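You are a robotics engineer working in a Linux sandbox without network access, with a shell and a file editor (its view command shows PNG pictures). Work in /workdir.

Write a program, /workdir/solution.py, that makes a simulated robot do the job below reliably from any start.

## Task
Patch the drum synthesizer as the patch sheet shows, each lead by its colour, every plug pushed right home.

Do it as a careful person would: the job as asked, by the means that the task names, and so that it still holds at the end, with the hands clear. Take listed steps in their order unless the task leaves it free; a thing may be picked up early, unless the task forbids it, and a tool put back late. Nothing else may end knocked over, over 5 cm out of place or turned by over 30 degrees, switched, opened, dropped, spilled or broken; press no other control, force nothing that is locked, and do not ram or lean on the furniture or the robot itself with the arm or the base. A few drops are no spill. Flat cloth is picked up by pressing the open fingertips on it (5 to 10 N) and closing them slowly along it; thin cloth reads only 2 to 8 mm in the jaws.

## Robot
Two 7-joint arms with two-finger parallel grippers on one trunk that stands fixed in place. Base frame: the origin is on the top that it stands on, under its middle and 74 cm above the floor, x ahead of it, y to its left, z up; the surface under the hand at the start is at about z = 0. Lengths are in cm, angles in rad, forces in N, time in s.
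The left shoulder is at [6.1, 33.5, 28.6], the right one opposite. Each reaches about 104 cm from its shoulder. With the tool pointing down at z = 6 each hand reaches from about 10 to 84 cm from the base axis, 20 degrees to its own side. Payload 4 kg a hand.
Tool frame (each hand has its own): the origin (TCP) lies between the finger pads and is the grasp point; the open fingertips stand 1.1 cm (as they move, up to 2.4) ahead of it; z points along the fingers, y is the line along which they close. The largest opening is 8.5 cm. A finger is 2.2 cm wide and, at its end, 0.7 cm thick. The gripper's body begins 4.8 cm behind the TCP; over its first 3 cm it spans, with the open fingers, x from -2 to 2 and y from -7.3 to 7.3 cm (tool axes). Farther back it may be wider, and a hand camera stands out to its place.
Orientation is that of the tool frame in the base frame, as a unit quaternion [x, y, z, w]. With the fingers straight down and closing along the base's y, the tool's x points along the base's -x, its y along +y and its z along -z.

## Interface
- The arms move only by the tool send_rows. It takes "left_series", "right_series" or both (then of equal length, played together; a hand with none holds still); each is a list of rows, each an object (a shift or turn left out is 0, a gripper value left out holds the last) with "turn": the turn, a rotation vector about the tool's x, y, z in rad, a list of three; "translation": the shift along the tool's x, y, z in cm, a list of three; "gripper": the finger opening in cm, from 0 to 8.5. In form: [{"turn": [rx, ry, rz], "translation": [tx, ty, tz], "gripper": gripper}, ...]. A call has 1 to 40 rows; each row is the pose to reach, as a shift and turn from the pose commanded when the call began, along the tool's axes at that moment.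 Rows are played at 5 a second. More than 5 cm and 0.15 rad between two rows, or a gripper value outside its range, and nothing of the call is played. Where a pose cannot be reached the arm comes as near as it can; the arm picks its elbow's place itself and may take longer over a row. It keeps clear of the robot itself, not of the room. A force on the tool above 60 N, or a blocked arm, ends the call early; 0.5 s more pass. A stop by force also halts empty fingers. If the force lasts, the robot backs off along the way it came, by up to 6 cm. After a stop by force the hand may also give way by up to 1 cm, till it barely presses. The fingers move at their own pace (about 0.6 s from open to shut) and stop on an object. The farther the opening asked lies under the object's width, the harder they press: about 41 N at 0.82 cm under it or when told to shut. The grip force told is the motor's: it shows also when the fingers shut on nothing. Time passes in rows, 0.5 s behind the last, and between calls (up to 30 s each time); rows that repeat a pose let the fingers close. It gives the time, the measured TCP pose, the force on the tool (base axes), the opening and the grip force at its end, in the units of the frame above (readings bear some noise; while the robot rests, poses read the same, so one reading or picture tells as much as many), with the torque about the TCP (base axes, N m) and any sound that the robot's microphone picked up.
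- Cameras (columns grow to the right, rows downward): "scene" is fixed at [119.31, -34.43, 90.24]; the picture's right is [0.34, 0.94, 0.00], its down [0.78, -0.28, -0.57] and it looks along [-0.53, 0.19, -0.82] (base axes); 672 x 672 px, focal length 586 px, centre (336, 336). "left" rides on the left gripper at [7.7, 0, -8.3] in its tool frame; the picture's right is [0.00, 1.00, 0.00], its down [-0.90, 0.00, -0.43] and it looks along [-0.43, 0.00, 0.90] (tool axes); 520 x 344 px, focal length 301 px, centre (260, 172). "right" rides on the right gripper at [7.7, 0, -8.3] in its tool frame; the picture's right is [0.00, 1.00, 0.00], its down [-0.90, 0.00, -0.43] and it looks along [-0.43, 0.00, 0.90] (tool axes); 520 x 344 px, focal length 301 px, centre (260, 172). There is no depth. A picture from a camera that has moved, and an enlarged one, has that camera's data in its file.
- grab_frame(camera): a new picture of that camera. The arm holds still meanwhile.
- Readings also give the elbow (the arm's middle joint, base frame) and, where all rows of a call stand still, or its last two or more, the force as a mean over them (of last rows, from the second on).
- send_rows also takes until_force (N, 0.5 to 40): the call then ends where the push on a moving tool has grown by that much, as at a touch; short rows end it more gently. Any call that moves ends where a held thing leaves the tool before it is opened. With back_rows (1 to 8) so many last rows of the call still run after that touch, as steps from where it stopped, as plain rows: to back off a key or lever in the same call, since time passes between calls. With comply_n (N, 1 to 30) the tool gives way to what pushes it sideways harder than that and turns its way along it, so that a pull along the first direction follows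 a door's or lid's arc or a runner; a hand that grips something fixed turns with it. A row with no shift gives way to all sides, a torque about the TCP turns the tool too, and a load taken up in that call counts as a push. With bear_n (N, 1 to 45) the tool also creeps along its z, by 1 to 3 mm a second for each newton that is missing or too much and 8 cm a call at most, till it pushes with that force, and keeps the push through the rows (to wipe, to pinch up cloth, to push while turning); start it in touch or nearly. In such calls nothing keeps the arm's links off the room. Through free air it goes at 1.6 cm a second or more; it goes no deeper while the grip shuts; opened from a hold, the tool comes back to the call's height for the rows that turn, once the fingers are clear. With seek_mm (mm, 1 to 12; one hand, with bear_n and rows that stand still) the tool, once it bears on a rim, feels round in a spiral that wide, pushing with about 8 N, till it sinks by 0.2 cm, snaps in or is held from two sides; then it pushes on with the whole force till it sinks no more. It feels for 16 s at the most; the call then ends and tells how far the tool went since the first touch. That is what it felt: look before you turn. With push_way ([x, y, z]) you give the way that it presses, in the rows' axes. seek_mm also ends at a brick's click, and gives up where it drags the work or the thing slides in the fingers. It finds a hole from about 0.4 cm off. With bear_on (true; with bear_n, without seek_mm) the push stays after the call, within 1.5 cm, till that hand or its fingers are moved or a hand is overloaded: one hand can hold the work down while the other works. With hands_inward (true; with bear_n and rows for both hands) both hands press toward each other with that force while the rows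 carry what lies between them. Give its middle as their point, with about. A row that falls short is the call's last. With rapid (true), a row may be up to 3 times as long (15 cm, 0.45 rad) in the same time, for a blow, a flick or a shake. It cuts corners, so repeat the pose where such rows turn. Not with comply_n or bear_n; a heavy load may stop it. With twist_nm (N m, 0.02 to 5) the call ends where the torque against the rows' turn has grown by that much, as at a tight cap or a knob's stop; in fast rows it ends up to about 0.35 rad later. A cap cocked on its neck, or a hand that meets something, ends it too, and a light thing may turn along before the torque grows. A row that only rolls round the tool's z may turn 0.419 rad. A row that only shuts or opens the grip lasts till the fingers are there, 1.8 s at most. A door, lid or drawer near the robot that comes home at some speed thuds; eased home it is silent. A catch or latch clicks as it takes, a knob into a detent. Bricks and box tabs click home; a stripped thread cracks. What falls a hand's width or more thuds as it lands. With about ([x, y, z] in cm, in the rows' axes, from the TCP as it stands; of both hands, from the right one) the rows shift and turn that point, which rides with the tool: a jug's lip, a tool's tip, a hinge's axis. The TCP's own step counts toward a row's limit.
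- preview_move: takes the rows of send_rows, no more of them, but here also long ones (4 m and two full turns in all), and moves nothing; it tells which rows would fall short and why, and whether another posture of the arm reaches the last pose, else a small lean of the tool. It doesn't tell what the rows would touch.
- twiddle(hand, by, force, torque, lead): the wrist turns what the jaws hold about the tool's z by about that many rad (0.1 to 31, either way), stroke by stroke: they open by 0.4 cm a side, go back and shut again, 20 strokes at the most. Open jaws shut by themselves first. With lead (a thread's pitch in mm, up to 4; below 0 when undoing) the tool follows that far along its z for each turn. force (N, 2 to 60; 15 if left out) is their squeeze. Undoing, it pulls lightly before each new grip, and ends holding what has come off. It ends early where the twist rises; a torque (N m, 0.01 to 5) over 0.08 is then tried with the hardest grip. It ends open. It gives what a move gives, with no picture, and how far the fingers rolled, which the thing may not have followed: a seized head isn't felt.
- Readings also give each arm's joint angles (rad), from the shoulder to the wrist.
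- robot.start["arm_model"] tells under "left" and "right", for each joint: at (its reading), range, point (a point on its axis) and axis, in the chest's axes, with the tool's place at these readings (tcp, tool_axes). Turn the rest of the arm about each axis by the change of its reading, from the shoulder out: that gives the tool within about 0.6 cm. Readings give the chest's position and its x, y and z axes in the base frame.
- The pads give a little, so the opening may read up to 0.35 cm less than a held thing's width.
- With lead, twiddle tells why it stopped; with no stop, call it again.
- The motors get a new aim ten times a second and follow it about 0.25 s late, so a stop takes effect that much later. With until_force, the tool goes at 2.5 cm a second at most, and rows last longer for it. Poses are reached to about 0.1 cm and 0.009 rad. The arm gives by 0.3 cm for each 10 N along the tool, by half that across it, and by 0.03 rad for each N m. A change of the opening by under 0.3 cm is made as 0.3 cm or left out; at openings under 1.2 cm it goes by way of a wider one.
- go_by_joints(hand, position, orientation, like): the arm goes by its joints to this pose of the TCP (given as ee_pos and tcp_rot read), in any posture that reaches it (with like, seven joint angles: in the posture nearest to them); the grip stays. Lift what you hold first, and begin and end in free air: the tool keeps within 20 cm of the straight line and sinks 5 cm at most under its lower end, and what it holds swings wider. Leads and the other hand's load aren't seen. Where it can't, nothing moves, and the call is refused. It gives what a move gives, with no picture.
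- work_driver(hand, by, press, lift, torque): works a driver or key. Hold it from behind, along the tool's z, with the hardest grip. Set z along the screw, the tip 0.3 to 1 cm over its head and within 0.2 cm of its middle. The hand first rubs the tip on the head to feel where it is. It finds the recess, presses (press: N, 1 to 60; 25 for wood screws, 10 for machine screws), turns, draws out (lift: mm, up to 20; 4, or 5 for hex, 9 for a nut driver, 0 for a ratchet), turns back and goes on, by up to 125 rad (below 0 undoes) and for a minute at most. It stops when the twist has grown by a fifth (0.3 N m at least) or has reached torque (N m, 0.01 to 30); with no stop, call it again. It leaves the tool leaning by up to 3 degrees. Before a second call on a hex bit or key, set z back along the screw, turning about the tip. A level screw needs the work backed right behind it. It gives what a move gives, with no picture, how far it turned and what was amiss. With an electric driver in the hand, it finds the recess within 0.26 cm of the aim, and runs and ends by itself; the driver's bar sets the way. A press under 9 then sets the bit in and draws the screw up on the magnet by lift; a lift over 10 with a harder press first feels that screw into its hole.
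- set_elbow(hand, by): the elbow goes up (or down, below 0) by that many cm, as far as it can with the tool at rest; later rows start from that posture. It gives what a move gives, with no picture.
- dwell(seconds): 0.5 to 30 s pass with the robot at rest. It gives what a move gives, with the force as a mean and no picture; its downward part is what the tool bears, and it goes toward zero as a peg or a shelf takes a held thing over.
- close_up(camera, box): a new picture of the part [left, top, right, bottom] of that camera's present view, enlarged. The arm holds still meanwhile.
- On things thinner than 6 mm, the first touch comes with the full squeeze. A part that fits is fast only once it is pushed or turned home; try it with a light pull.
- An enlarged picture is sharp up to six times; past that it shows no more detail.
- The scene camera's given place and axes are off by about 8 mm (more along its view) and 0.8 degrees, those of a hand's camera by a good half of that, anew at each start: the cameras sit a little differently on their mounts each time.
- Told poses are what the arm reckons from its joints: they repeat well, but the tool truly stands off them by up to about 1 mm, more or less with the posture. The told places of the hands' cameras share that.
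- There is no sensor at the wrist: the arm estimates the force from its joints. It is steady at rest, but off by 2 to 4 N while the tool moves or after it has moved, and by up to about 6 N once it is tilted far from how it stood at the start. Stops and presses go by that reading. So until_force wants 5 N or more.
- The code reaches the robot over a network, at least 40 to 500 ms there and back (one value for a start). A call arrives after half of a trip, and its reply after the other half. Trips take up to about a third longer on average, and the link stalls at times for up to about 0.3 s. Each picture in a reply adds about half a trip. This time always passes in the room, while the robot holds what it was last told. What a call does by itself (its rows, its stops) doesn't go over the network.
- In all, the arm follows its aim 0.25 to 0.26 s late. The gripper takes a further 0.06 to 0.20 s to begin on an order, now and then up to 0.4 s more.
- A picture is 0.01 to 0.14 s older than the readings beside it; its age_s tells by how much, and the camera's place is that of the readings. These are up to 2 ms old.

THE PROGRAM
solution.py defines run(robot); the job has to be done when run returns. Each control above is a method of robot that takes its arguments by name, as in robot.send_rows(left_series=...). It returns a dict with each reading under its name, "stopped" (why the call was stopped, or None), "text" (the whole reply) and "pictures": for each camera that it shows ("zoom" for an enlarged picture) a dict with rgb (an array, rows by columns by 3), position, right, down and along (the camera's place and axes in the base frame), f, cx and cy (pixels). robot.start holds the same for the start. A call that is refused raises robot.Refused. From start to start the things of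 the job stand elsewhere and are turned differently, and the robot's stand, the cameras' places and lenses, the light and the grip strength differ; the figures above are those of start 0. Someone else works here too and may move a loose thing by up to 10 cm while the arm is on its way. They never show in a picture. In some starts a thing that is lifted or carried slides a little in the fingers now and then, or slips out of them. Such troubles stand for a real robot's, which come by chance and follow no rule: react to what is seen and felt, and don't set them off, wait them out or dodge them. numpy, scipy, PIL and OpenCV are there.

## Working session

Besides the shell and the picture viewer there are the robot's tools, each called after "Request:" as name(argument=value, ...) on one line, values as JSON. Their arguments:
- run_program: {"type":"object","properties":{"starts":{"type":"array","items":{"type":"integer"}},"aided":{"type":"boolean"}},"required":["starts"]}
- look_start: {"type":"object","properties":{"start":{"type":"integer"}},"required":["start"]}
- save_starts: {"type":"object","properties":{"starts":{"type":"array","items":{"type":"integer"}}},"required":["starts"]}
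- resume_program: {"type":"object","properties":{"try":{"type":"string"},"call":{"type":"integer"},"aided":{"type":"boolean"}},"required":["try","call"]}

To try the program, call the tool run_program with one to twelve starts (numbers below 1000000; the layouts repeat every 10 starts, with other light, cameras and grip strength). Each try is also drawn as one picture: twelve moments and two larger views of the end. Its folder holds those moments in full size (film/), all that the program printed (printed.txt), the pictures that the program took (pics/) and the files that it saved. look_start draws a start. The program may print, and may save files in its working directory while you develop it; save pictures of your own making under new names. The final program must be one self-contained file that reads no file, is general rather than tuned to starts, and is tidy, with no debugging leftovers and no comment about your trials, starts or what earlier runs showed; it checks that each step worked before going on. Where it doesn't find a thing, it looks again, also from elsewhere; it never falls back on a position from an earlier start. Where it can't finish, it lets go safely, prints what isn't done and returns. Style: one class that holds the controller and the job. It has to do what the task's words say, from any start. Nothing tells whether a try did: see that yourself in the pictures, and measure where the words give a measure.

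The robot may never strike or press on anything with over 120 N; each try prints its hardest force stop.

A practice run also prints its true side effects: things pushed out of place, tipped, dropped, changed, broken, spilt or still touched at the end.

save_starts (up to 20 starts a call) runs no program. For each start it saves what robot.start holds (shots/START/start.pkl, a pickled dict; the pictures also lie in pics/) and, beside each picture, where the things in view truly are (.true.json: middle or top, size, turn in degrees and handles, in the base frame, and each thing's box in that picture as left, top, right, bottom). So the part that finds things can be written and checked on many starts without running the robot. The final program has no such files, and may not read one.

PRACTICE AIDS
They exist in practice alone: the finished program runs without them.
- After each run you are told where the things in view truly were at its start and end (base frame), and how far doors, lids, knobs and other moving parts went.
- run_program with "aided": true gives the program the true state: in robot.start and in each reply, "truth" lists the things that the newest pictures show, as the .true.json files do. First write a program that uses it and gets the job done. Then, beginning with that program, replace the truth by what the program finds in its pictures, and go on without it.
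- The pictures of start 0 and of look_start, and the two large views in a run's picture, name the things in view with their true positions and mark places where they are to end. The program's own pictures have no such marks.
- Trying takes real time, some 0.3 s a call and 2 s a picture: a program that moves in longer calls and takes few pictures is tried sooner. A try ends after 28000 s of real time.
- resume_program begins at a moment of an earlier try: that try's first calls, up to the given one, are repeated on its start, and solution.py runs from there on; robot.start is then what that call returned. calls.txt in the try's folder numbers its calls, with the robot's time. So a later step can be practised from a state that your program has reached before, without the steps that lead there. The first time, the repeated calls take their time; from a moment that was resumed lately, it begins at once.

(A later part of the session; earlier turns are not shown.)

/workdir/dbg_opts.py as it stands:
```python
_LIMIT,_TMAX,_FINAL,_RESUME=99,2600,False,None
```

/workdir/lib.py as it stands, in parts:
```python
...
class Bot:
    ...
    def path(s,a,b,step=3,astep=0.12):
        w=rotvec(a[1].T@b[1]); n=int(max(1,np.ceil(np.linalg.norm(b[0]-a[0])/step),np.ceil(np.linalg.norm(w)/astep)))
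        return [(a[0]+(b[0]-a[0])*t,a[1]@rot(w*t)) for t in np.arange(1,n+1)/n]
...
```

```bash
cd /workdir && sed -n 381,726p src/5_job.py
```

```text
        self.loose[colour].append(make_plug(colour, place + GRIP_AT * axis + LYING * UP, axis))
        self.let_go()

    def let_go(self):
        self.held, self.snapped = None, False
        self.grip(AJAR)
        self.climb(6)

    # ------------------------------------------------------------------ plugging in

    def stand_up(self, jack):
        """Swing the plug in the fingers till it points nearly along them, its tail on the synthesizer's edge."""
        self.track()
        place = self.grip_place(self.held)
        pinch, tail, edge = behind(self.held, place), min(3., BARREL + RELIEF - 0.3 - place), -PAD - 0.2
        slant = np.arcsin(min((pinch[0] - edge) / tail, 0.85))
        last, slant = pinch[2] - tail * np.cos(slant), min(0.85 * slant, self.slant(self.held))
        axis = np.array([np.sin(slant), 0, np.cos(slant)])
        expected = make_plug(self.held.colour, pinch + place * axis, axis)
        x, tilt = grid(np.arange(-14, 14.1, 1.), np.arange(17, 36, 3) * DEG)
        R, corner = self.facing(0 * x, tilt), self.on_synth(np.column_stack([x, 0 * x + FRONT, 0 * x]))
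        first, end = corner - R @ [edge, 0, TIP + 0.7], corner - R @ [edge, 0, last]
        gap = self.hand_room(end + 0.8 * R[:, :, 0], R, self.opening())
        plugs = [(at, at + UP, 0) for at in self.on_synth(JACKS[list(self.seated)])]
        cost = (3 * tilt + 0.05 * abs(x - JACKS[jack, 0]) + 0.02 * length(corner - self.pose()[0])
                + 0.3 * ramp(abs(x), 10, 14) + 0.5 * ramp(rod_distance(corner, plugs), 6, 4.5))
        cost[(gap < 0.7) | ((end + R @ behind(expected, -PIN))[:, 2] < self.mat[0][2] + 0.45)] = np.inf
        plan = self.choose(cost, R, first + self.synth[1] @ [0, -4, 12], first, end)
        self.travel(plan)
        _, first, end = plan.places
        self.move(first + 4 * UP, until_force=12)
        self.move(first, until_force=12)
        stopped = self.slide(end, step=0.35, until_force=30)
        for _ in range(2):
            lag = end - self.pose()[0]
            if not stopped and length(lag) > 0.35:
                stopped = self.slide(self.aim[self.hand][0] + 0.7 * lag, step=0.35, until_force=15)
        self.held = expected
        self.slide(end + plan.R @ [0.8, 0, -0.5], step=0.5)
        self.move(first + self.synth[1] @ [0, -2, 13])
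        self.look_in_hand()

    def upright(self, jack, held):
        """Plan to bring a plug so held straight down into a jack, and to rise from there over the cables."""
        yaw, others = np.arange(0, 360, 15) * DEG, self.seated - {jack}
        R = tool(yaw, -self.slant(held))
        home = self.on_synth(JACKS[jack]) - R @ held.shoulder
        self.seated, seated = others, self.seated
        gap = self.hand_room(home, R, AJAR, skip=6)
        self.seated = seated
        cables = [(at + 4 * UP, at + 14 * UP, 0) for at in self.on_synth(JACKS[list(others)])]
        crowd = ramp(rod_distance(self.hull(home, R, AJAR)[0][:, -len(BALLS):], cables) - BALLS[:, 3], 4, -2).mean(1)
        winding = (1 - np.cos(yaw - bearing(self.pose()[1][:, 0]))) * (0.2 if self.anchor is None else 0.5)
        cost = np.where(gap < 0, np.inf, 0.7 * ramp(gap, 0.7, 0) + 2 * crowd + winding)
        cost += 0.5 * self.setbacks[held.colour] * self.rng.random(len(R))
        return self.choose(cost, R, home + 13 * UP, home, home + 22 * UP) or self.choose(cost, R, home + 13 * UP, home)

    def tip_height(self):
        p, R = self.pose()
        return (p + R @ behind(self.held, -PIN))[2] - self.synth[0][2]

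    def bear_down(self, force, rows, **options):
        """Press straight down. A plug that gives way all at once without a snap has toppled in the fingers."""
        before = self.tip_height()
        self.rows([self.aim[self.hand]] * rows, bear_n=force, push_way=(-self.aim[self.hand][1][2]).tolist(), **options)
        if before > 0.6 - PIN and self.tip_height() < -0.15 - PIN and self.on_barrel() and not self.snapped:
            self.bear_down(2, 7)
            raise Setback('the plug toppled')

    def insert(self, jack, sweeps):
        """Bring the held plug over its jack and plug it in; tell whether it went home."""
        plan = self.upright(jack, self.held)
        if not plan:
            return False
        self.travel(plan)
        self.move(plan.places[1] + HOVER * UP, until_force=10)
        if not self.track() and self.plug_in(jack, sweeps):
            return True
        self.slide(plan.places[0], until_force=10)
        return False

    def plug_in(self, jack, sweeps):
        """From over the jack, push the plug home; a cable that gets under it keeps it out and has to be swept aside."""
        for radius in sweeps:
            self.look_in_hand(CLOSE)
            turned = self.aim[self.hand][1]
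            R = tool(bearing(turned[:, 0]), -self.slant(self.held))
            if np.sum(R * turned) < 1 + 2 * np.cos(15 * DEG):
                break
            home, self.snapped = self.on_synth(JACKS[jack]) - R @ self.held.shoulder, False
            self.slide(home + (PIN + 1.1) * UP, R, step=1, until_force=10)
            if radius:
                self.sweep(home + (PIN + 0.12) * UP, radius)
            self.slide(home + (PIN - 1.5) * UP, step=0.25, until_force=6)
            found = self.tip_height() < -0.7 or self.seek()
            if found:
                if self.push(20, 28, 36) or self.push_neck(jack):
                    return True
                self.retake(jack, GRIP_AT)
            self.slide(home + HOVER * UP, step=1)
            if not found:
                break
        return False

    def seek(self):
        """Feel round for the hole; tell whether the pin sank into it before the search ran out."""
        began = self.readings['time_s']
        self.bear_down(15, 3, seek_mm=7)
        return self.tip_height() < (-0.3 if self.readings['time_s'] < began + 15 else -1.2)

    def sweep(self, middle, radius):
        """Lead the tip of the held plug out from the middle, round a circle and back."""
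        R, yaws = self.aim[self.hand][1], self.rng.uniform(0, 7) + self.rng.choice((-1, 1)) * np.linspace(0, 7, 22)
        reach = radius * np.r_[0, 0.35, 0.7, np.ones(len(yaws)), 0.5, 0]
        self.slide(middle, step=0.3, until_force=6)
        self.rows([(p, R) for p in middle + reach[:, None] * heading(np.pad(yaws, (3, 2), 'edge'))], until_force=10)
        self.slide(middle + 0.2 * UP, step=0.5)

    def push(self, *forces):
        """Push down ever harder till the plug snaps home, then ease off; tell whether it did."""
        for force in forces:
            self.bear_down(force, 11 if force == forces[0] else 6)
            if self.snapped:
                self.bear_down(max(force, 32), 6)
                break
        self.bear_down(2, 7)
        return self.snapped

    def retake(self, jack, place):
        """Take the plug that stands in a jack, taken to be nearly home, that far behind its shoulder."""
        self.grip(AJAR)
        self.held.shoulder = self.held.shoulder + (place - self.grip_place(self.held)) * self.held.axis
        self.slide(self.on_synth(JACKS[jack]) + 2 * THIN * UP - self.aim[self.hand][1] @ self.held.shoulder,
                   step=0.5, until_force=12)
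        self.grip(0)

    def push_neck(self, jack):
        """Push a plug by its neck, where the fingers can't slip; tell whether it snapped home."""
        for _ in range(2):
            self.retake(jack, NECK)
            on_neck = not self.on_barrel()
            if self.push(30, 45) or on_neck:
                break
        return self.snapped

    # ------------------------------------------------------------------ the job

    def tether(self, colour):
        """Note where the lead is made fast, if it is; give that jack."""
        mate = min(self.seated.intersection(self.patch[colour]), default=None)
        self.anchor = None if mate is None else self.on_synth(JACKS[mate]) + 5 * UP
        return mate

    def patch_plug(self, colour):
        """Bring one loose plug of the colour into one of its jacks."""
        mate = self.tether(colour)
        if mate is not None and self.setbacks[colour] % 4 == 2:
            self.hoist(mate)
        else:
            self.pick(colour)
        jack = min(self.free_jacks(colour), key=lambda jack: length(self.on_synth(JACKS[jack]) - self.pose()[0]))
        self.look_in_hand()
        for sweeps in ((0, *SWEEPS), SWEEPS, SWEEPS[::-1], SWEEPS):
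            self.stand_up(jack)
            if self.insert(jack, sweeps):
                self.seated.add(jack)
                self.pressed.discard(jack)
                return self.let_go()
        raise Setback('the plug did not go into its jack')

    def straddle(self, jack):
        """Bring the open fingers down round the cable over a seated plug, which then counts as held."""
        colour, axis = self.colour_of(jack), heading(0, 65 * DEG)
        held = make_plug(colour, TIP * UP + GRIP_AT * axis, axis)
        plan = self.upright(jack, held)
        self.travel(plan)
        self.move(plan.places[1] + NECK * UP, until_force=12)
        self.seated.discard(jack)
        self.tether(colour)
        self.held = held

    def unplug(self, jack):
        """Draw out the straddled plug. One that sits so tight that it lifts the synthesizer is set back and left."""
        self.retake(jack, GRIP_AT - 0.5)
        start, unloaded, self.tugged = self.aim[self.hand][0], self.force(), False
        if self.on_barrel():
            self.slide(start + (PIN + 0.7) * UP, step=0.8)
            if self.tugged or unloaded[2] - self.force()[2] < 8:
                self.tugged = False
                self.slide(start + HOVER * UP, step=1)
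                return
            self.slide(start, step=0.4)
        self.seated.add(jack)
        self.let_go()
        raise Setback('its plug cannot be drawn out')

    def aloft(self, places, cost):
        """Go by the joints to one of these places in free air, with the tool turned any way."""
        k, yaw, tilt, roll = grid(np.arange(len(places)), np.arange(0, 360, 40) * DEG, np.arange(-60, 91, 30) * DEG,
                                  np.arange(-60, 61, 30) * DEG)
        R = turn(heading(yaw), roll) @ tool(yaw, tilt)
        plan = self.choose(cost[k] + R[:, 2, 2] - 0.3 * (R * self.pose()[1]).sum((1, 2)), R, places[k])
        if not plan:
            raise Setback('it is out of reach')
        self.jump(plan.q, (plan.places[0], plan.R))

    def hoist(self, jack):
        """Draw out a seated plug and lift its lead by it, to let the other plug down on the free part of the mat."""
        self.straddle(jack)
        self.unplug(jack)
        self.rise(14, until_force=10)
        start, turned = self.aim[self.hand]
        top, swing = grid(np.arange(60, 81, 5), np.arange(30, 91, 15) * DEG)
        R = turn(unit(np.cross(start - self.arms[self.hand].shoulder, UP)), swing) @ turned
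        plan = self.choose(swing - 0.2 * top, R, start * [1, 1, 0] + top[:, None] * UP)
        if not plan:
            raise Setback('the lead cannot be lifted clear')
        self.loose[self.held.colour] = []
        self.move(plan.places[0], plan.R, until_force=12)
        landing, top = (self.mat[0] + 17 * self.mat[1][:, 0]) * [1, 1, 0], np.arange(65, 81, 5)
        self.aloft(landing + top[:, None] * UP, -0.2 * top)
        self.aloft(landing[None] + 36 * UP, np.zeros(1))

    def reseat(self, jack):
        """Push home a plug that stands in its jack; if that has been done before, plug it in afresh."""
        self.straddle(jack)
        self.pressed ^= {jack}
        if jack in self.pressed:
            self.push_neck(jack)
        else:
            self.unplug(jack)
            if not self.plug_in(jack, SWEEPS):
                raise Setback('the plug did not go into its jack')
        self.seated.add(jack)
        self.let_go()

    def take_stock(self):
        """Look afresh at where everything is, and at which jacks have their plugs."""
        self.rest()
        self.track(exactly=True)
        self.find_sheet(self.picture('scene'))
        view = self.picture('scene', self.synth[0], 36)
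        for colour, jacks in self.patch.items():
            for jack in jacks:
                likeness = self.stands_in(view, colour, jack)
                if likeness > 0.8:
                    self.seated.add(jack)
                elif likeness < 0.6 and self.tugged:
                    self.seated.discard(jack)
        self.tugged = False

    def inspect(self):
        """Pictures of the plugs from low down, for each side that the hand gets to."""
        sides = []
        for yaw in self.yaw(self.synth) + np.arange(30, 360, 60) * DEG:
            way = heading(yaw, -35 * DEG)
            plan = self.viewpoint(self.synth[0], self.pose()[1], 33., way=25 * way)
            if plan and plan.R @ SIGHT @ way > 0.92 and self.attempt('Inspecting', self.travel, plan):
                sides.append([self.picture(self.hand, self.on_synth([x, 0, 1]), 12) for x in (-9.5, 0, 9.5)])
        return sides

    def find_proud(self):
        """Note the seated plugs that don't look right home; one that was pressed gets the benefit of the doubt."""
        sides = self.inspect()
        self.proud = set()
        for jack, gap in self.gaps(sides).items() if sides else ():
            likeness = max(self.stands_in(view, self.colour_of(jack), jack) for views in sides for view in views)
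            if gap > (0.22 if jack in self.pressed else 0.12) or likeness < (0.6 if jack in self.pressed else 0.68):
                self.proud.add(jack)

    def attempt(self, title, step, *arguments):
        """Do a step; after a setback, get the hand free and empty. Tell whether it worked."""
        try:
            step(*arguments)
            return True
        except (Setback, self.robot.Refused) as setback:
            print(f'{title}: {setback}.')
        try:
            snagged = self.slide(self.aim[self.hand][0] + max(0., 19 - self.pose()[0][2]) * UP, step=1.5, until_force=8)
            if self.held and snagged:
                raise Setback('the lead is caught')
            if self.held:
                self.lay_down()
        except (Setback, self.robot.Refused):
            self.held = None
            self.slide(self.aim[self.hand][0] * [1, 1, 0], until_force=6)
            self.grip(AJAR)
            self.slide(self.aim[self.hand][0] + 6 * UP)
        self.snapped = False
        self.grip(AJAR)
        return False

    def next_colour(self):
        """The lead to work on: one that is half done, else the nearest that lies free; those that give trouble wait."""
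        ranks = {colour: (self.setbacks[colour] // 4, len(self.free_jacks(colour))) for colour in self.patch
                 if self.free_jacks(colour) and self.setbacks[colour] < 12}
        self.track()
        view, choice = self.picture('scene'), []
        for colour in ranks:
            if ranks[colour] == min(ranks.values()):
                free = self.spot(view, colour)
                nearest = min((self.to_synth(plug.shoulder) for plug in self.loose[colour]), default=50)
                choice.append((not free, nearest, colour))
        return min(choice)[2] if choice else None

    def patch_all(self):
        """Plug in every plug that can be."""
        for _ in range(60):
            if self.tugged:
                self.attempt('Taking stock', self.take_stock)
            colour = self.next_colour()
            if not colour:
                return
            free = len(self.free_jacks(colour))
            self.attempt(f'The {colour} lead', self.patch_plug, colour)
            self.setbacks[colour] = 0 if len(self.free_jacks(colour)) < free else self.setbacks[colour] + 1
            if self.setbacks[colour] % 2 == 0 < self.setbacks[colour]:
                self.attempt('Taking stock', self.take_stock)

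    def finish(self):
        """Patch, look the work over and mend it, till nothing is amiss."""
        for chances in range(6, -1, -1):
            self.patch_all()
            self.attempt('Taking stock', self.take_stock)
            self.find_proud()
            if not chances or not (self.proud or self.next_colour()):
                return
            for jack in sorted(self.proud):
                colour = self.colour_of(jack)
                self.setbacks[colour] += not self.attempt(f'The {colour} lead', self.reseat, jack)

    def run(self):
        try:
            for self.hand in HANDS:
                self.slide(self.aim[self.hand][0] + 10 * UP, opening=AJAR)
            self.survey()
            self.finish()
            self.rest()
        except (Setback, self.robot.Refused) as setback:
            print(f'Stopped: {setback}.')
        left = [colour for colour, jacks in self.patch.items() if not set(jacks) <= self.seated - self.proud]
        print('All leads are patched.' if self.patch and not left else f'Not done: {", ".join(left) or "any lead"}.')


def run(robot):
    Patcher(robot).run()
```

```bash
cd /workdir && grep -n "def " src/4_see.py && sed -n '/def likeness\|def tint/,/def plug_score/p' src/4_see.py | head -60; sed -n '/def ridge/,/def fit_held/p' src/4_see.py
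```

```text
3:    def picture(self, camera, around=None, span=None):
16:    def make_view(self, camera, raw):
24:    def mounted(view, error):
30:    def lens(self, camera):
38:    def on_synth(self, points):
41:    def from_synth(self, points):
45:    def match(view, template, scale, planes, size, method=cv2.TM_CCOEFF_NORMED):
58:    def find_synth(self, view, middles, yaws, size, scale):
71:    def in_relief(self, view):
77:    def portray(self, view):
84:    def track(self, exactly=False):
103:    def find_rings(self, view):
120:    def centre_on_rings(self, views):
122:        def count(middle):
129:    def adjust(self, sightings):
134:        def misfit(x):
151:    def yaw(pose):
154:    def find_mat(self, view):
161:        def score(x):
169:    def find_sheet(self, view):
200:    def tint(view, colour):
216:    def contrast(view, image, outline, shoulder, axis, steps):
230:    def plug_score(self, view, colour, shoulder, axis, steps=(0.15, 0.3)):
235:    def edge_score(self, view, colour, shoulder, axis, steps, outline=PLUG_OUTLINE):
246:    def support(self, points):
252:    def inland(self, points):
256:    def spot_plugs(self, view, colour):
288:    def fit_plug(self, views, plug):
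290:        def score(x, measure, steps):
307:    def ridge(self, view, colour, points):
314:    def follow(self, views, plug):
332:    def stands_in(self, view, colour, jack):
339:    def gap_odds(self, views, jack):
348:    def gaps(self, sides):
357:    def lies_free(self, view, plugs):
364:    def fit_held(self, expected, play):
366:        def unpack(x):
370:        def score(x, steps):
386:    def slant(held):
391:    def grip_place(held):
397:    def may_hold_plug(self, view, points, colour):
409:    def sheet_distance(self, points):
    def tint(view, colour):
        """How much each pixel looks like the colour; for white, only differences count."""
        if colour not in view.tints:
            rgb = blur(view.rgb, 0.7)
            hue, saturation, value = np.moveaxis(cv2.cvtColor(rgb, cv2.COLOR_RGB2HSV), -1, 0)
            if colour == 'white':
                tint = 2 * np.log(rgb.min(-1) + 0.04) - ramp(saturation, 0.2, 0.5)
            else:
                off = abs((hue - HUES[colour] + 180) % 360 - 180)
                tint = ramp(off, 40, 22) if colour in ('green', 'blue') else ramp(off, 15, 9)
                low = {'orange': 0.6, 'yellow': 0.48, 'red': 0.45}.get(colour, 0.3)
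                tint = tint * ramp(saturation, low, low + 0.18) * ramp(value, 0.08, 0.18)
            view.tints[colour] = tint.astype(np.float32)
        return view.tints[colour]

    @staticmethod
    def contrast(view, image, outline, shoulder, axis, steps):
        """Inside less outside, at each step across each point of the outlines of plugs."""
        ray = unit(shoulder - 1.6 * axis - view.at)
        side, ahead = unit(np.cross(axis, ray)), unit(axis - ray * dot(axis, ray))
        bulge = np.cross(side, axis)
        bulge *= np.sign(dot(bulge, ahead))
        s, r, b, out, on = np.vstack([outline, outline * [1, -1, 1, -1, 1]]).T[..., None]
        points = shoulder[:, None] - s * axis[:, None] + r * side[:, None] + b * bulge[:, None]
        pixels = project(view, points)
        across = 10 * (project(view, points + 0.1 * (out * side[:, None] + on * ahead[:, None])) - pixels)
        differences = [sample(image, pixels - step * across) - sample(image, pixels + step * across) for step in steps]
        differences = np.hstack(differences)
        return (differences.T * np.tile(in_view(view, points), len(steps)).T).T

    def plug_score(self, view, colour, shoulder, axis, steps=(0.15, 0.3)):
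    def ridge(self, view, colour, points):
        """How clearly, from 0 to 1, a cable of the colour shows at each of these points."""
        if (colour, 'ridge') not in view.tints:
            tint, scale = self.tint(view, colour), view.f / length(points[0] - view.at)
            view.tints[colour, 'ridge'] = np.tanh(np.maximum(blur(tint, 0.15 * scale) - blur(tint, scale), 0) / 0.4)
        return sample(view.tints[colour, 'ridge'], project(view, points[:, None]))[:, 0] * in_view(view, points)

    def follow(self, views, plug):
        """Points of a plug's cable, 1 cm apart from the plug on, as far as all the pictures show it."""
        paths, ways, scores = behind(plug, BARREL + RELIEF)[None, None], -plug.axis[None], np.zeros(1)
        best = 0., paths[0]
        for _ in range(14):
            parent = np.arange(4000) % len(paths)
            bend = self.rng.normal(0, 0.25, (len(parent), 3))
            ways = unit(ways[parent] + bend)
            points = paths[parent, -1] + ways
            seen = np.min([self.ridge(view, plug.colour, points) for view in views], 0)
            height = points[:, 2] - self.support(points) - THIN
            scores = scores[parent] + seen - 0.25 - 0.4 * length(bend) ** 2 - np.maximum(-height, 0.02 * height)
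            order = np.argsort(-scores)
            keep = order[np.sort(np.unique(np.round(points[order] / 0.15), axis=0, return_index=True)[1])[:200]]
            paths, ways, scores = np.hstack([paths[parent[keep]], points[keep, None]]), ways[keep], scores[keep]
            best = max(best, (scores[0], paths[0]), key=lambda pair: pair[0])
        return best[1]

    def stands_in(self, view, colour, jack):
        """How much it looks as if a plug of the colour stood in a jack, home or not."""
        shoulder = self.on_synth(JACKS[jack]) + np.arange(-0.2, 2.6, 0.1)[:, None] * UP
        axis = np.broadcast_to(-UP, shoulder.shape)
        return np.max(self.plug_score(view, colour, shoulder, axis) / 2
                      + self.edge_score(view, colour, shoulder, axis, (0.06, 0.12, 0.2)))

    def gap_odds(self, views, jack):
        """How likely, as a logarithm, the plug in a jack stands at each height of GAPS, by views from one place."""
        middle, (gap, aside) = self.on_synth(JACKS[jack]), grid(GAPS, np.linspace(-0.12, 0.12, 5))
        shoulder = middle + gap[:, None] * UP + aside[:, None] * unit(np.cross(UP, middle - views[0].at))
        scores = [self.edge_score(view, self.colour_of(jack), shoulder, 0 * shoulder - UP, (0.03, 0.06), REAR_OUTLINE)
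                  for view in views if in_view(view, np.array([middle, middle + BARREL * UP]), 5).all()]
        odds = np.exp(10 * np.mean(scores or [0 * gap], 0).reshape(len(GAPS), -1).max(1))
        return np.log(odds / odds.sum() + 0.002)

    def gaps(self, sides):
        """How much higher than most each seated plug stands, by pictures from several sides."""
        jacks, total = sorted(self.seated), 0
        for views in sides:
            odds = np.array([self.gap_odds(views, jack) for jack in jacks])
            total += np.roll(odds, abs(GAPS).argmin() - odds.sum(0)[GAPS < 0.4].argmax(), 1)
        heights = GAPS[total.argmax(1)]
        return dict(zip(jacks, heights - np.median(heights)))

    def lies_free(self, view, plugs):
        """Whether a lead shows unbroken from one plug to the other, with no other lead across it."""
        tint, scale = self.tint(view, plugs[0].colour), view.f / length(plugs[0].shoulder - view.at)
        _, parts = cv2.connectedComponents(np.uint8(tint - blur(tint, 1.5 * scale) > 0.25))
        ends = sample(np.float32(parts), np.floor(project(view, np.array([[behind(plug, 2) for plug in plugs]]))) + 0.5)
        return ends.min() == ends.max() > 0

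    def fit_held(self, expected, play):
```

```bash
cd /workdir && ls runs | tail -30; for s in 80 81 82 83 84 85 86 87 88 89; do echo "== $s"; cat runs/035_start$s/printed.txt | head -30; done; cat tl.py
```

```text
033_start73
033_start74
033_start75
033_start76
033_start77
033_start78
033_start79
034_start100
034_start101
034_start102
034_start103
034_start104
034_start107
034_start108
034_start109
034_start114
034_start74
035_start80
035_start81
035_start82
035_start83
035_start84
035_start85
035_start86
035_start87
035_start88
035_start89
036_start81
037_start81
038_start85
== 80
All leads are patched.
== 81
The red lead: the fingers did not close on the cable.
The yellow lead: the plug toppled.
The red lead: the fingers did not close on the cable.
The red lead: the arm met something.
The orange lead: its plug lies where it cannot be taken.
The orange lead: no plug was found within reach.
The orange lead: no plug was found within reach.
The yellow lead: the arm met something.
The yellow lead: its plug lies where it cannot be taken.
The yellow lead: its plug lies where it cannot be taken.
The yellow lead: the plug has to be taken anew.
The orange lead: no plug was found within reach.
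The orange lead: no plug was found within reach.
The orange lead: the plug has moved.
The orange lead: the hand met something.
The orange lead: no plug was found within reach.
The orange lead: the fingers did not close on the barrel.
Not done: orange.
== 82
All leads are patched.
== 83
All leads are patched.
== 84
All leads are patched.
== 85
The white lead: the arm fell short.
The red lead: the arm met something.
Stopped: the arm met something.
All leads are patched.
== 86
All leads are patched.
== 87
All leads are patched.
== 88
All leads are patched.
== 89
All leads are patched.
import sys,glob,json,os,cv2,numpy as np
run,a,b,kind,cols,scale=sys.argv[1],float(sys.argv[2]),float(sys.argv[3]),sys.argv[4],int(sys.argv[5]),float(sys.argv[6])
calls=[l.split() for l in open(f'/workdir/runs/{run}/calls.txt') if l[:1].isdigit()]
T=[(int(c[0]),float(c[1])) for c in calls if c[3] in('grab_frame','close_up')]
F=[f for f in sorted(glob.glob(f'/workdir/runs/{run}/pics/*.png'),key=lambda f:int(os.path.basename(f).split('_')[0])) if not os.path.basename(f).startswith('000_')]
ims=[]
for f,(n,t) in zip(F,T):
    if not a<=t<=b: continue
    j=json.load(open(f[:-4]+'.json')); scene=np.allclose(j['position'],json.load(open(f'/workdir/runs/{run}/pics/000_scene.json'))['position'],atol=0.1)
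    k='scene' if 'scene' in f else 'szoom' if scene else 'hand'
    if k not in kind.split(','): continue
    im=cv2.imread(f)
    if k=='scene' and len(sys.argv)>7: x0,y0,x1,y1=map(int,sys.argv[7].split(',')); im=im[y0:y1,x0:x1]
    im=cv2.resize(im,None,fx=scale,fy=scale,interpolation=cv2.INTER_AREA); cv2.putText(im,'%d %.0fs'%(n,t),(3,14),0,0.5,(0,255,255),1); ims.append(im)
h=max(i.shape[0] for i in ims); w=max(i.shape[1] for i in ims); M=np.zeros((h*((len(ims)+cols-1)//cols),w*cols,3),np.uint8)
for k,i in enumerate(ims): M[k//cols*h:k//cols*h+i.shape[0],k%cols*w:k%cols*w+i.shape[1]]=i
cv2.imwrite('/tmp/m.png',M); print(len(F),len(T),len(ims),M.shape)
```

```bash
cd /workdir && ls runs/035_start80 runs/035_start80/film; python3 - <<'E'
import glob,cv2,numpy as np,os,json
ims=[]
for s in (80,82,83,84,86,87,88,89):
    F=sorted(glob.glob(f'/workdir/runs/035_start{s}/pics/*.png'),key=lambda f:int(os.path.basename(f).split('_')[0]))
    p0=json.load(open(f'/workdir/runs/035_start{s}/pics/000_scene.json'))['position']
    z=[f for f in F if 'scene' not in f and np.allclose(json.load(open(f[:-4]+'.json'))['position'],p0,atol=0.1)]
    im=cv2.imread(z[-1]); im=cv2.resize(im,(440,440),interpolation=cv2.INTER_AREA); cv2.putText(im,str(s),(3,18),0,0.7,(0,255,255),2); ims.append(im)
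M=np.vstack([np.hstack(ims[:4]),np.hstack(ims[4:])]); cv2.imwrite('/tmp/m.png',M)
E
```

```text
runs/035_start80:
calls.txt
film
film.png
pics
printed.txt
solution.py

runs/035_start80/film:
00_0s.png
01_76s.png
02_168s.png
03_307s.png
04_391s.png
05_491s.png
06_647s.png
07_729s.png
08_807s.png
09_897s.png
10_965s.png
11_994s.png
```

View /tmp/m.png

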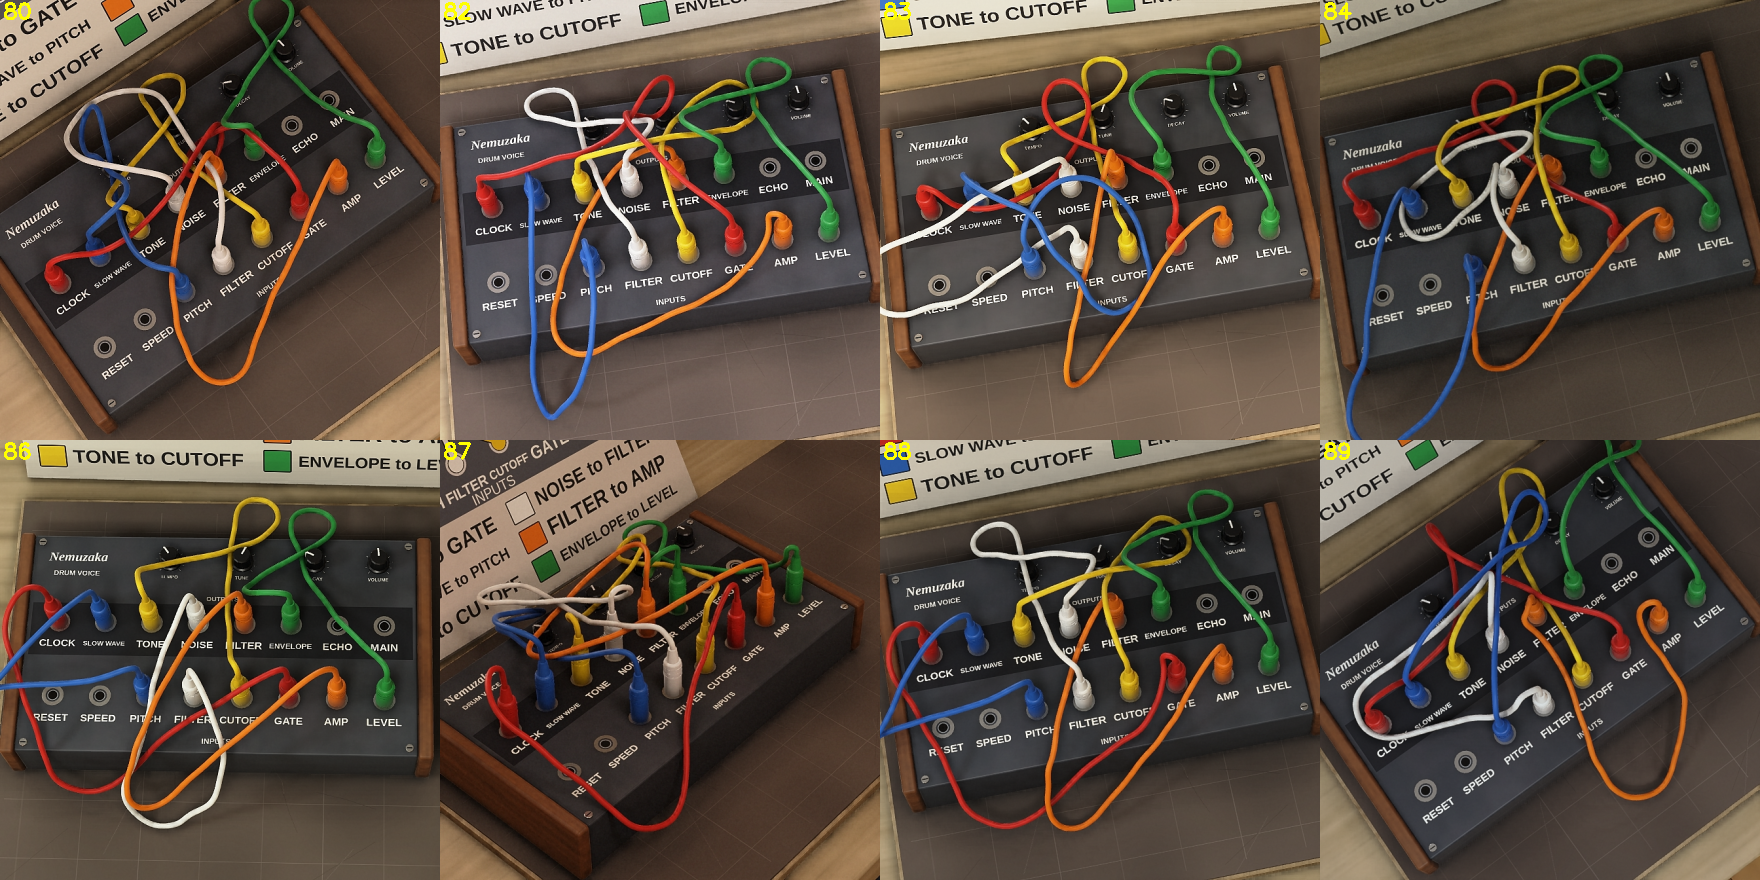

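```bash
cd /workdir && sed -n 1,12p runs/035_start85/calls.txt | cut -c1-260; tail -8 runs/035_start85/calls.txt | cut -c1-300; sed -n '/def support/,/def spot_plugs/p' src/4_see.py; sed -n 1,36p src/4_see.py; cat dev.py | head -60; ls runs/033_start75
```

```text
1 1.6 s send_rows
2 3.2 s send_rows
3 6.1 s go_by_joints
4 8.9 s go_by_joints
5 12.3 s go_by_joints
6 12.4 s grab_frame
7 13.1 s close_up
8 16.9 s go_by_joints
9 17.0 s grab_frame
10 21.0 s go_by_joints
11 21.1 s grab_frame
12 27.5 s go_by_joints
671 1236.9 s close_up
672 1237.1 s close_up
673 1238.1 s grab_frame
674 1238.2 s grab_frame
675 1242.5 s go_by_joints
676 1246.2 s go_by_joints
677 1248.6 s go_by_joints
678 1250.6 s go_by_joints
    def support(self, points):
        """The height of what lies under these points: panel, mat or table."""
        at, on_mat = self.from_synth(points), (points - self.mat[0]) @ self.mat[1]
        panel = (abs(at[..., 0]) < END) & (at[..., 1] > FRONT) & (at[..., 1] < BACK)
        return np.where(panel, self.synth[0][2], self.mat[0][2] * np.all(abs(on_mat[..., :2]) < MAT_SIZE / 2, -1))

    def inland(self, points):
        """How far points lie behind the mat's front edge; the table ends soon before it."""
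        return (points - self.mat[0]) @ self.mat[1][:, 1] + MAT_SIZE[1] / 2

    def spot_plugs(self, view, colour):
    # ------------------------------------------------------------------ synthesizer, mat and sheet

    def picture(self, camera, around=None, span=None):
        """A new picture; enlarged to show span cm about a point if these are given."""
        if span is None:
            raw = self.robot.grab_frame(camera=camera)['pictures'][camera]
        else:
            whole = self.lens(camera)
            size = np.array(whole.rgb.shape[1::-1], float)
            half = size / 2 * np.clip(span * whole.f / length(around - whole.at) / size.min(), 1 / 6, 1)
            middle = np.clip(project(whole, around), half, size - half)
            box = np.concatenate([middle - half, middle + half])
            raw = self.robot.close_up(camera=camera, box=box.tolist())['pictures']['zoom']
        return self.make_view(camera, raw)

    def make_view(self, camera, raw):
        told = np.array(raw['position'], float), axes(raw['along'], np.array(raw['right'], float))
        view = SimpleNamespace(camera=camera, rgb=np.asarray(raw['rgb'], np.float32) / 255, told=told,
                               f=raw['f'], centre=np.array([raw['cx'], raw['cy']], float), tints={}, inks={})
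        view.grey = np.log(view.rgb.mean(-1) + 0.04)
        return self.mounted(view, self.mount_error[camera])

    @staticmethod
    def mounted(view, error):
        """The view, moved by how its camera truly sits on its mount."""
        view.at = view.told[0] + view.told[1] @ error[:3]
        view.axes = view.told[1] @ Rotation.from_rotvec(error[3:]).as_matrix()
        return view

    def lens(self, camera):
        """The geometry of a camera's whole view as it stands now."""
        view = SimpleNamespace(**vars(self.first_view[camera]))
        if camera in HANDS:
            (p, R), (offset, turned) = self.pose(camera), self.mount[camera]
            view.told = p + R @ offset, R @ turned
        return self.mounted(view, self.mount_error[camera])
import sys,json,glob,pickle,time,cv2,numpy as np
sys.path.insert(0,'/workdir')
import solution as S
from solution import *
np.set_printoptions(precision=2,suppress=True,linewidth=170)
def raw(f):
    d=json.load(open(f.replace('.png','.json'))); d['rgb']=cv2.imread(f)[:,:,::-1].copy(); return d
def fake(s):
    class R:
        class Refused(Exception): pass
    R.start=pickle.load(open(f'/workdir/shots/{s%20}/start.pkl','rb')); return Patcher(R)
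def truth(s):
    T={}
    for k in (s%10,s%10+10):
        for c in ('scene','left','right'):
            for t in json.load(open(f'/workdir/shots/{k}/pics/000_{c}.true.json'))['things']:
                if 'plug' in t['name']: T[(t['name'].split()[0],tuple(np.round(t['centre'],0)))]=t
    return [SimpleNamespace(colour=k[0],axis=heading((t['yaw']-90)*DEG),shoulder=np.array(t['centre'])+0.8*heading((t['yaw']-90)*DEG),score=1) for k,t in T.items()]
def img(view): return np.ascontiguousarray((view.rgb[:,:,::-1]*255).astype(np.uint8))
def line(im,view,P,col=(0,255,255),closed=False): cv2.polylines(im,[np.round((project(view,np.array(P))-0.5)*8).astype(np.int32)],closed,col,1,cv2.LINE_AA,3)
def tile(ims,cols,scale=1,out='/tmp/m.png'):
    ims=[cv2.resize(i,None,fx=scale,fy=scale,interpolation=cv2.INTER_AREA) for i in ims]
    h=max(i.shape[0] for i in ims); w=max(i.shape[1] for i in ims); M=np.zeros((h*((len(ims)+cols-1)//cols),w*cols,3),np.uint8)
    for k,i in enumerate(ims): M[k//cols*h:k//cols*h+i.shape[0],k%cols*w:k%cols*w+i.shape[1]]=i
    cv2.imwrite(out,M)
def mkview(d):
    v=SimpleNamespace(**d); v.rgb=d['rgb'].astype(np.float32)/255; v.tints={}; v.inks={}; v.grey=np.log(v.rgb.mean(-1)+0.04); return v
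def data(pat):
    out=[]
    for f in sorted(glob.glob(f'/workdir/runs/{pat}/data.pkl')): out+=[(f.split('/')[-2],)+d for d in pickle.load(open(f,'rb'))]
    return out
def strip(v,p,image=None,scale=40):
    ray=unit(p.shoulder-v.at); side=unit(np.cross(p.axis,ray))
    return flatten(v,v.rgb if image is None else image,behind(p,1.0),side,-p.axis,(3.5,9.5),scale)
calls.txt
data.pkl
film
film.png
log.txt
pics
printed.txt
solution.py
states.pkl
```

```bash
cd /workdir && cat dbg.py | head -120; cat probe.py
```

```text
# development tail: logs to log.txt in the run folder, compares with truth when aided
import pickle as _pk, traceback as _tb, time as _time
np.set_printoptions(precision=2, suppress=True, linewidth=200)
_LOG=open('log.txt','w'); _DATA=[]; _N=[0]
def _log(P,*a): print('%4d %5.0f'%(_N[0],P.readings.get('time_s',0)),*a,file=_LOG,flush=True)
def print(*a,file=None,flush=False,_p=print):
    if file is None: _p('          >>',*a,file=_LOG,flush=True)
    _p(*a,file=file,flush=flush)
def _true(P,colour,near,axis):
    T=[t for t in P.readings.get('truth') or [] if t['name']==colour+' jack plug']
    if not T: return None
    t=min(T,key=lambda t:length(np.array(t['centre'])-(near-0.8*axis)))
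    a=max([heading((t['yaw']+s)*DEG,(t['tilt']-90)*DEG) for s in(-90,90)],key=lambda a:a@axis)
    return make_plug(colour,np.array(t['centre'])+0.8*a,a)
def _desc(P,p): return '%s@%.0f,%.0f s%.2f'%(P.from_synth(p.shoulder).round(1),(bearing(p.axis)-P.yaw(P.synth))/DEG%360,np.arcsin(p.axis[2])/DEG,p.score)
def _slim(v): return dict(camera=v.camera,rgb=(v.rgb*255).round().astype(np.uint8),at=v.at,axes=v.axes,f=v.f,centre=v.centre)
def _wrap(name,after=None,before=None):
    f=getattr(Patcher,name)
    def g(P,*a,**k):
        if before: before(P,*a,**k)
        r=f(P,*a,**k)
        if after: after(P,r,*a,**k)
        return r
    setattr(Patcher,name,g)
def _ztrue(P,jack=None):
    at=P.pose()[0]+P.pose()[1]@P.held.shoulder if jack is None else P.on_synth(JACKS[jack])
    T=[t for t in P.readings.get('truth') or [] if 'plug' in t['name'] and length((t['centre']-at)[:2])<1.5]
    return 'z%.1f'%(T[0]['centre'][2]-7.5) if T else 'z?'
_STATES={}
def _save(P,*a,tag=''):
    _STATES[_N[0]]=_pk.dumps(({k:v for k,v in vars(P).items() if k not in('robot','first_view','readings')},{k:v for k,v in P.readings.items() if k!='pictures'},tag,a))
    _pk.dump(({c:SimpleNamespace(**{**vars(v),'rgb':np.zeros(v.rgb.shape,bool),'grey':None}) for c,v in P.first_view.items()},_STATES),open('states.pkl','wb'))
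for _n in('patch_plug','plug_in','inspect'): _wrap(_n,before=lambda P,*a,_n=_n:_save(P,*a,tag=_n))
def _insp(P,S):
    V=sum(S,[]); _log(P,'GAPS',{j:round(float(g),2) for j,g in P.gaps(S).items() if abs(g)>0.07} if S else None)
    Z={j:_ztrue(P,j) for j in P.seated}; _log(P,'INSPECT',len(V),{j:z for j,z in Z.items() if z!='z0.0'})
    _DATA.append(('inspect',set(P.seated),P.patch,Z,[_slim(v) for v in V],(P.synth,P.mat,P.sheet)))
_wrap('inspect',_insp)
def _cmd(P,r,control,aim,**k):
    if r or P.readings.get('heard') or 'bear_n' in k:
        _log(P,'   bear%d'%k['bear_n'] if 'bear_n' in k else '   stop' if r else '   heard',str(P.readings['stopped'])[-150:][:110] if 'until_force' not in k else 'touch %s'%k['until_force'],P.readings.get('heard') or '','tip %.2f'%P.tip_height() if P.held else '',_ztrue(P) if 'bear_n' in k and P.held else '',P.from_synth(P.pose()[0]).round(1) if P.synth else '','w%.2f'%P.opening())
_wrap('command',_cmd)
_V=[None]
_wrap('fit_plug',before=lambda P,views,p:_V.__setitem__(0,views))
def _exam(P,p,guess):
    views=_V[0] or []; _V[0]=None
    t=_true(P,guess.colour,(p or guess).shoulder,(p or guess).axis)
    _DATA.append(('lying',guess,p,t,[_slim(v) for v in views],(P.synth,P.mat,P.sheet)))
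    if not p: return _log(P,'examine: none; guess',_desc(P,guess),'' if not t else 'true '+_desc(P,t))
    _log(P,'examine',_desc(P,p),'off %.1f'%length(p.shoulder-guess.shoulder),'cable %d'%len(p.cable),'' if not t else 'ERR %.2f'%length(behind(p,.8)-behind(t,.8)))
_wrap('examine',_exam)
def _fl(P,r,*a):
    p,plan=r; f=plan.R[:,0]; _log(P,'grasp %s cost %.1f tilt %.0f skew %.0f roll %.0f open %.1f'%(P.hand,plan.cost,np.arcsin(f[2])/DEG,((bearing(f)-bearing(p.axis))/DEG+180)%360-180,np.arcsin(plan.R[2,1])/DEG,getattr(plan,'opening',0)),'at %.0f'%(P.grip_place(plan.held) if plan.held else 99),'q',plan.q.round(1))
_wrap('find_loose',_fl)
_PIC=[None]
_wrap('picture',lambda P,v,*a:_PIC.__setitem__(0,v))
def _held(P,h,exp,*a):
    view=_PIC[0]
    p,R=P.pose(); t=_true(P,h.colour,p+R@h.shoulder,R@h.axis); tt=None
    if t:
        b=P.slant(h)+np.arange(-40,40,0.25)*DEG; A=np.column_stack([np.sin(b),0*b,np.cos(b)]); a=A[(abs(np.arccos(-A@R[2])-np.arccos(-t.axis[2]))+0.02*abs(b-P.slant(h))).argmin()]
        tt=make_plug(t.colour,(t.shoulder-0.8*t.axis-p)@R+0.8*a,a)
    d=lambda h:'b%.0f s%.2f B%s'%(P.slant(h)/DEG,P.grip_place(h),behind(h,P.grip_place(h))[[0,2]])
    _log(P,'  held',d(h),'y%.2f sc%.2f w%.2f'%(h.shoulder[1],h.score,P.opening()),'| exp',d(exp),'' if not t else '| true %s TIPERR %s'%(d(tt),behind(h,-PIN)-behind(tt,-PIN)))
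    _DATA.append(('held',exp,h,tt,_slim(view),(p,R)))
_wrap('fit_held',_held)
_wrap('adjust',lambda P,r,s:_log(P,'adjust %.3f'%r,[len(x[1]) for x in s],P.synth[0],'%.2f'%(P.yaw(P.synth)/DEG),{c:np.r_[e[:3],e[3:]/DEG] for c,e in P.mount_error.items() if e.any()}))
_FREE={}
_wrap('spot',lambda P,r,v,c:_FREE.__setitem__(c,r))
_S=[None]
_wrap('track',lambda P,r,**k:_S[0] is not P.synth and _log(P,'TRACK moved',P.synth[0]-_S[0][0],'%.1f'%((P.yaw(P.synth)-P.yaw(_S[0]))/DEG)),lambda P,**k:_S.__setitem__(0,P.synth))
_wrap('upright',lambda P,r,j,h:_log(P,'insert',j,r and 'yaw %.0f cost %.1f'%((bearing(r.R[:,0])-P.yaw(P.synth))/DEG%360,r.cost)))
def _leap(P,r,*a):
    F=length(np.array(P.readings[P.hand+'_wrist_force']))
    if F>9: _log(P,'   FORCE %.0f after leap'%F,P.from_synth(P.pose()[0]).round(0) if P.synth else '')
_wrap('leap',_leap)
_wrap('route',lambda P,r,g:len(r)>1 and _log(P,'   route vias',len(r)-1))
def _pp(P,c):
    _pk.dump(_DATA,open('data.pkl','wb'))
    if len(P.seated)>=_LIMIT or P.readings['time_s']>_TMAX: raise KeyboardInterrupt
    _log(P,'=====',c,len(P.seated),'free' if _FREE.get(c) else '',*[_desc(P,p) for p in P.loose[c]])
_wrap('patch_plug',before=_pp)
_wrap('close_on_cable',lambda P,r,pl:_log(P,'nipped w%.2f'%P.opening()))
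_wrap('find_proud',lambda P,r:_log(P,'PROUD',P.proud))
_wrap('take_stock',lambda P,r:_log(P,'STOCK',len(P.seated)))
_wrap('let_go',before=lambda P:_log(P,'letgo',P.from_synth(P.pose()[0]).round(0),'%.0f'%((bearing(P.pose()[1][:,0])-P.yaw(P.synth))/DEG%360)))
for _n in('lay_down','stand_up','rest','reseat','wipe','hoist','sweep','push_neck'): _wrap(_n,before=lambda P,*a,_n=_n:_log(P,_n))
_LIMIT,_TMAX,_FINAL,_RESUME=99,2500,True,None
exec(open('/workdir/dbg_opts.py').read())
class _Count:
    def __init__(s,r): s._r=r
    def __getattr__(s,n):
        f=getattr(s._r,n)
        if n in('start','Refused'): return f
        def g(**k): _N[0]+=1; return f(**k)
        return g
def _resume(robot):
    views,states=_pk.load(open('/workdir/runs/%s/states.pkl'%_RESUME[0],'rb')); state,readings,tag,a=_pk.loads(states[_RESUME[1]])
    P=Patcher.__new__(Patcher); vars(P).update(state,robot=_Count(robot),first_view=views,readings=robot.start if 'time_s' in robot.start and 'left_ee_pos' in robot.start else readings)
    _N[0]=_RESUME[1]; _then(P,*a); return P
def run(robot):
    P=None
    try:
        if _RESUME: P=_resume(robot)
        else: P=Patcher(_Count(robot)); P.run()
    except KeyboardInterrupt: pass
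    except Exception: _LOG.write(_tb.format_exc()); print('CRASH')
    if P: _log(P,'END',len(P.seated),'cpu %.0f'%_time.process_time())
    _pk.dump(_DATA,open('data.pkl','wb'))
def run(robot):
    s = robot.start
    for k in s:
        if k in ('stopped', 'heard', 'time_s') or k.startswith(('right_ee', 'right_wrist', 'right_joint', 'right_elbow', 'right_tcp')):
            print(k, s[k])
    robot.grab_frame(camera='scene')
    robot.grab_frame(camera='right')
```

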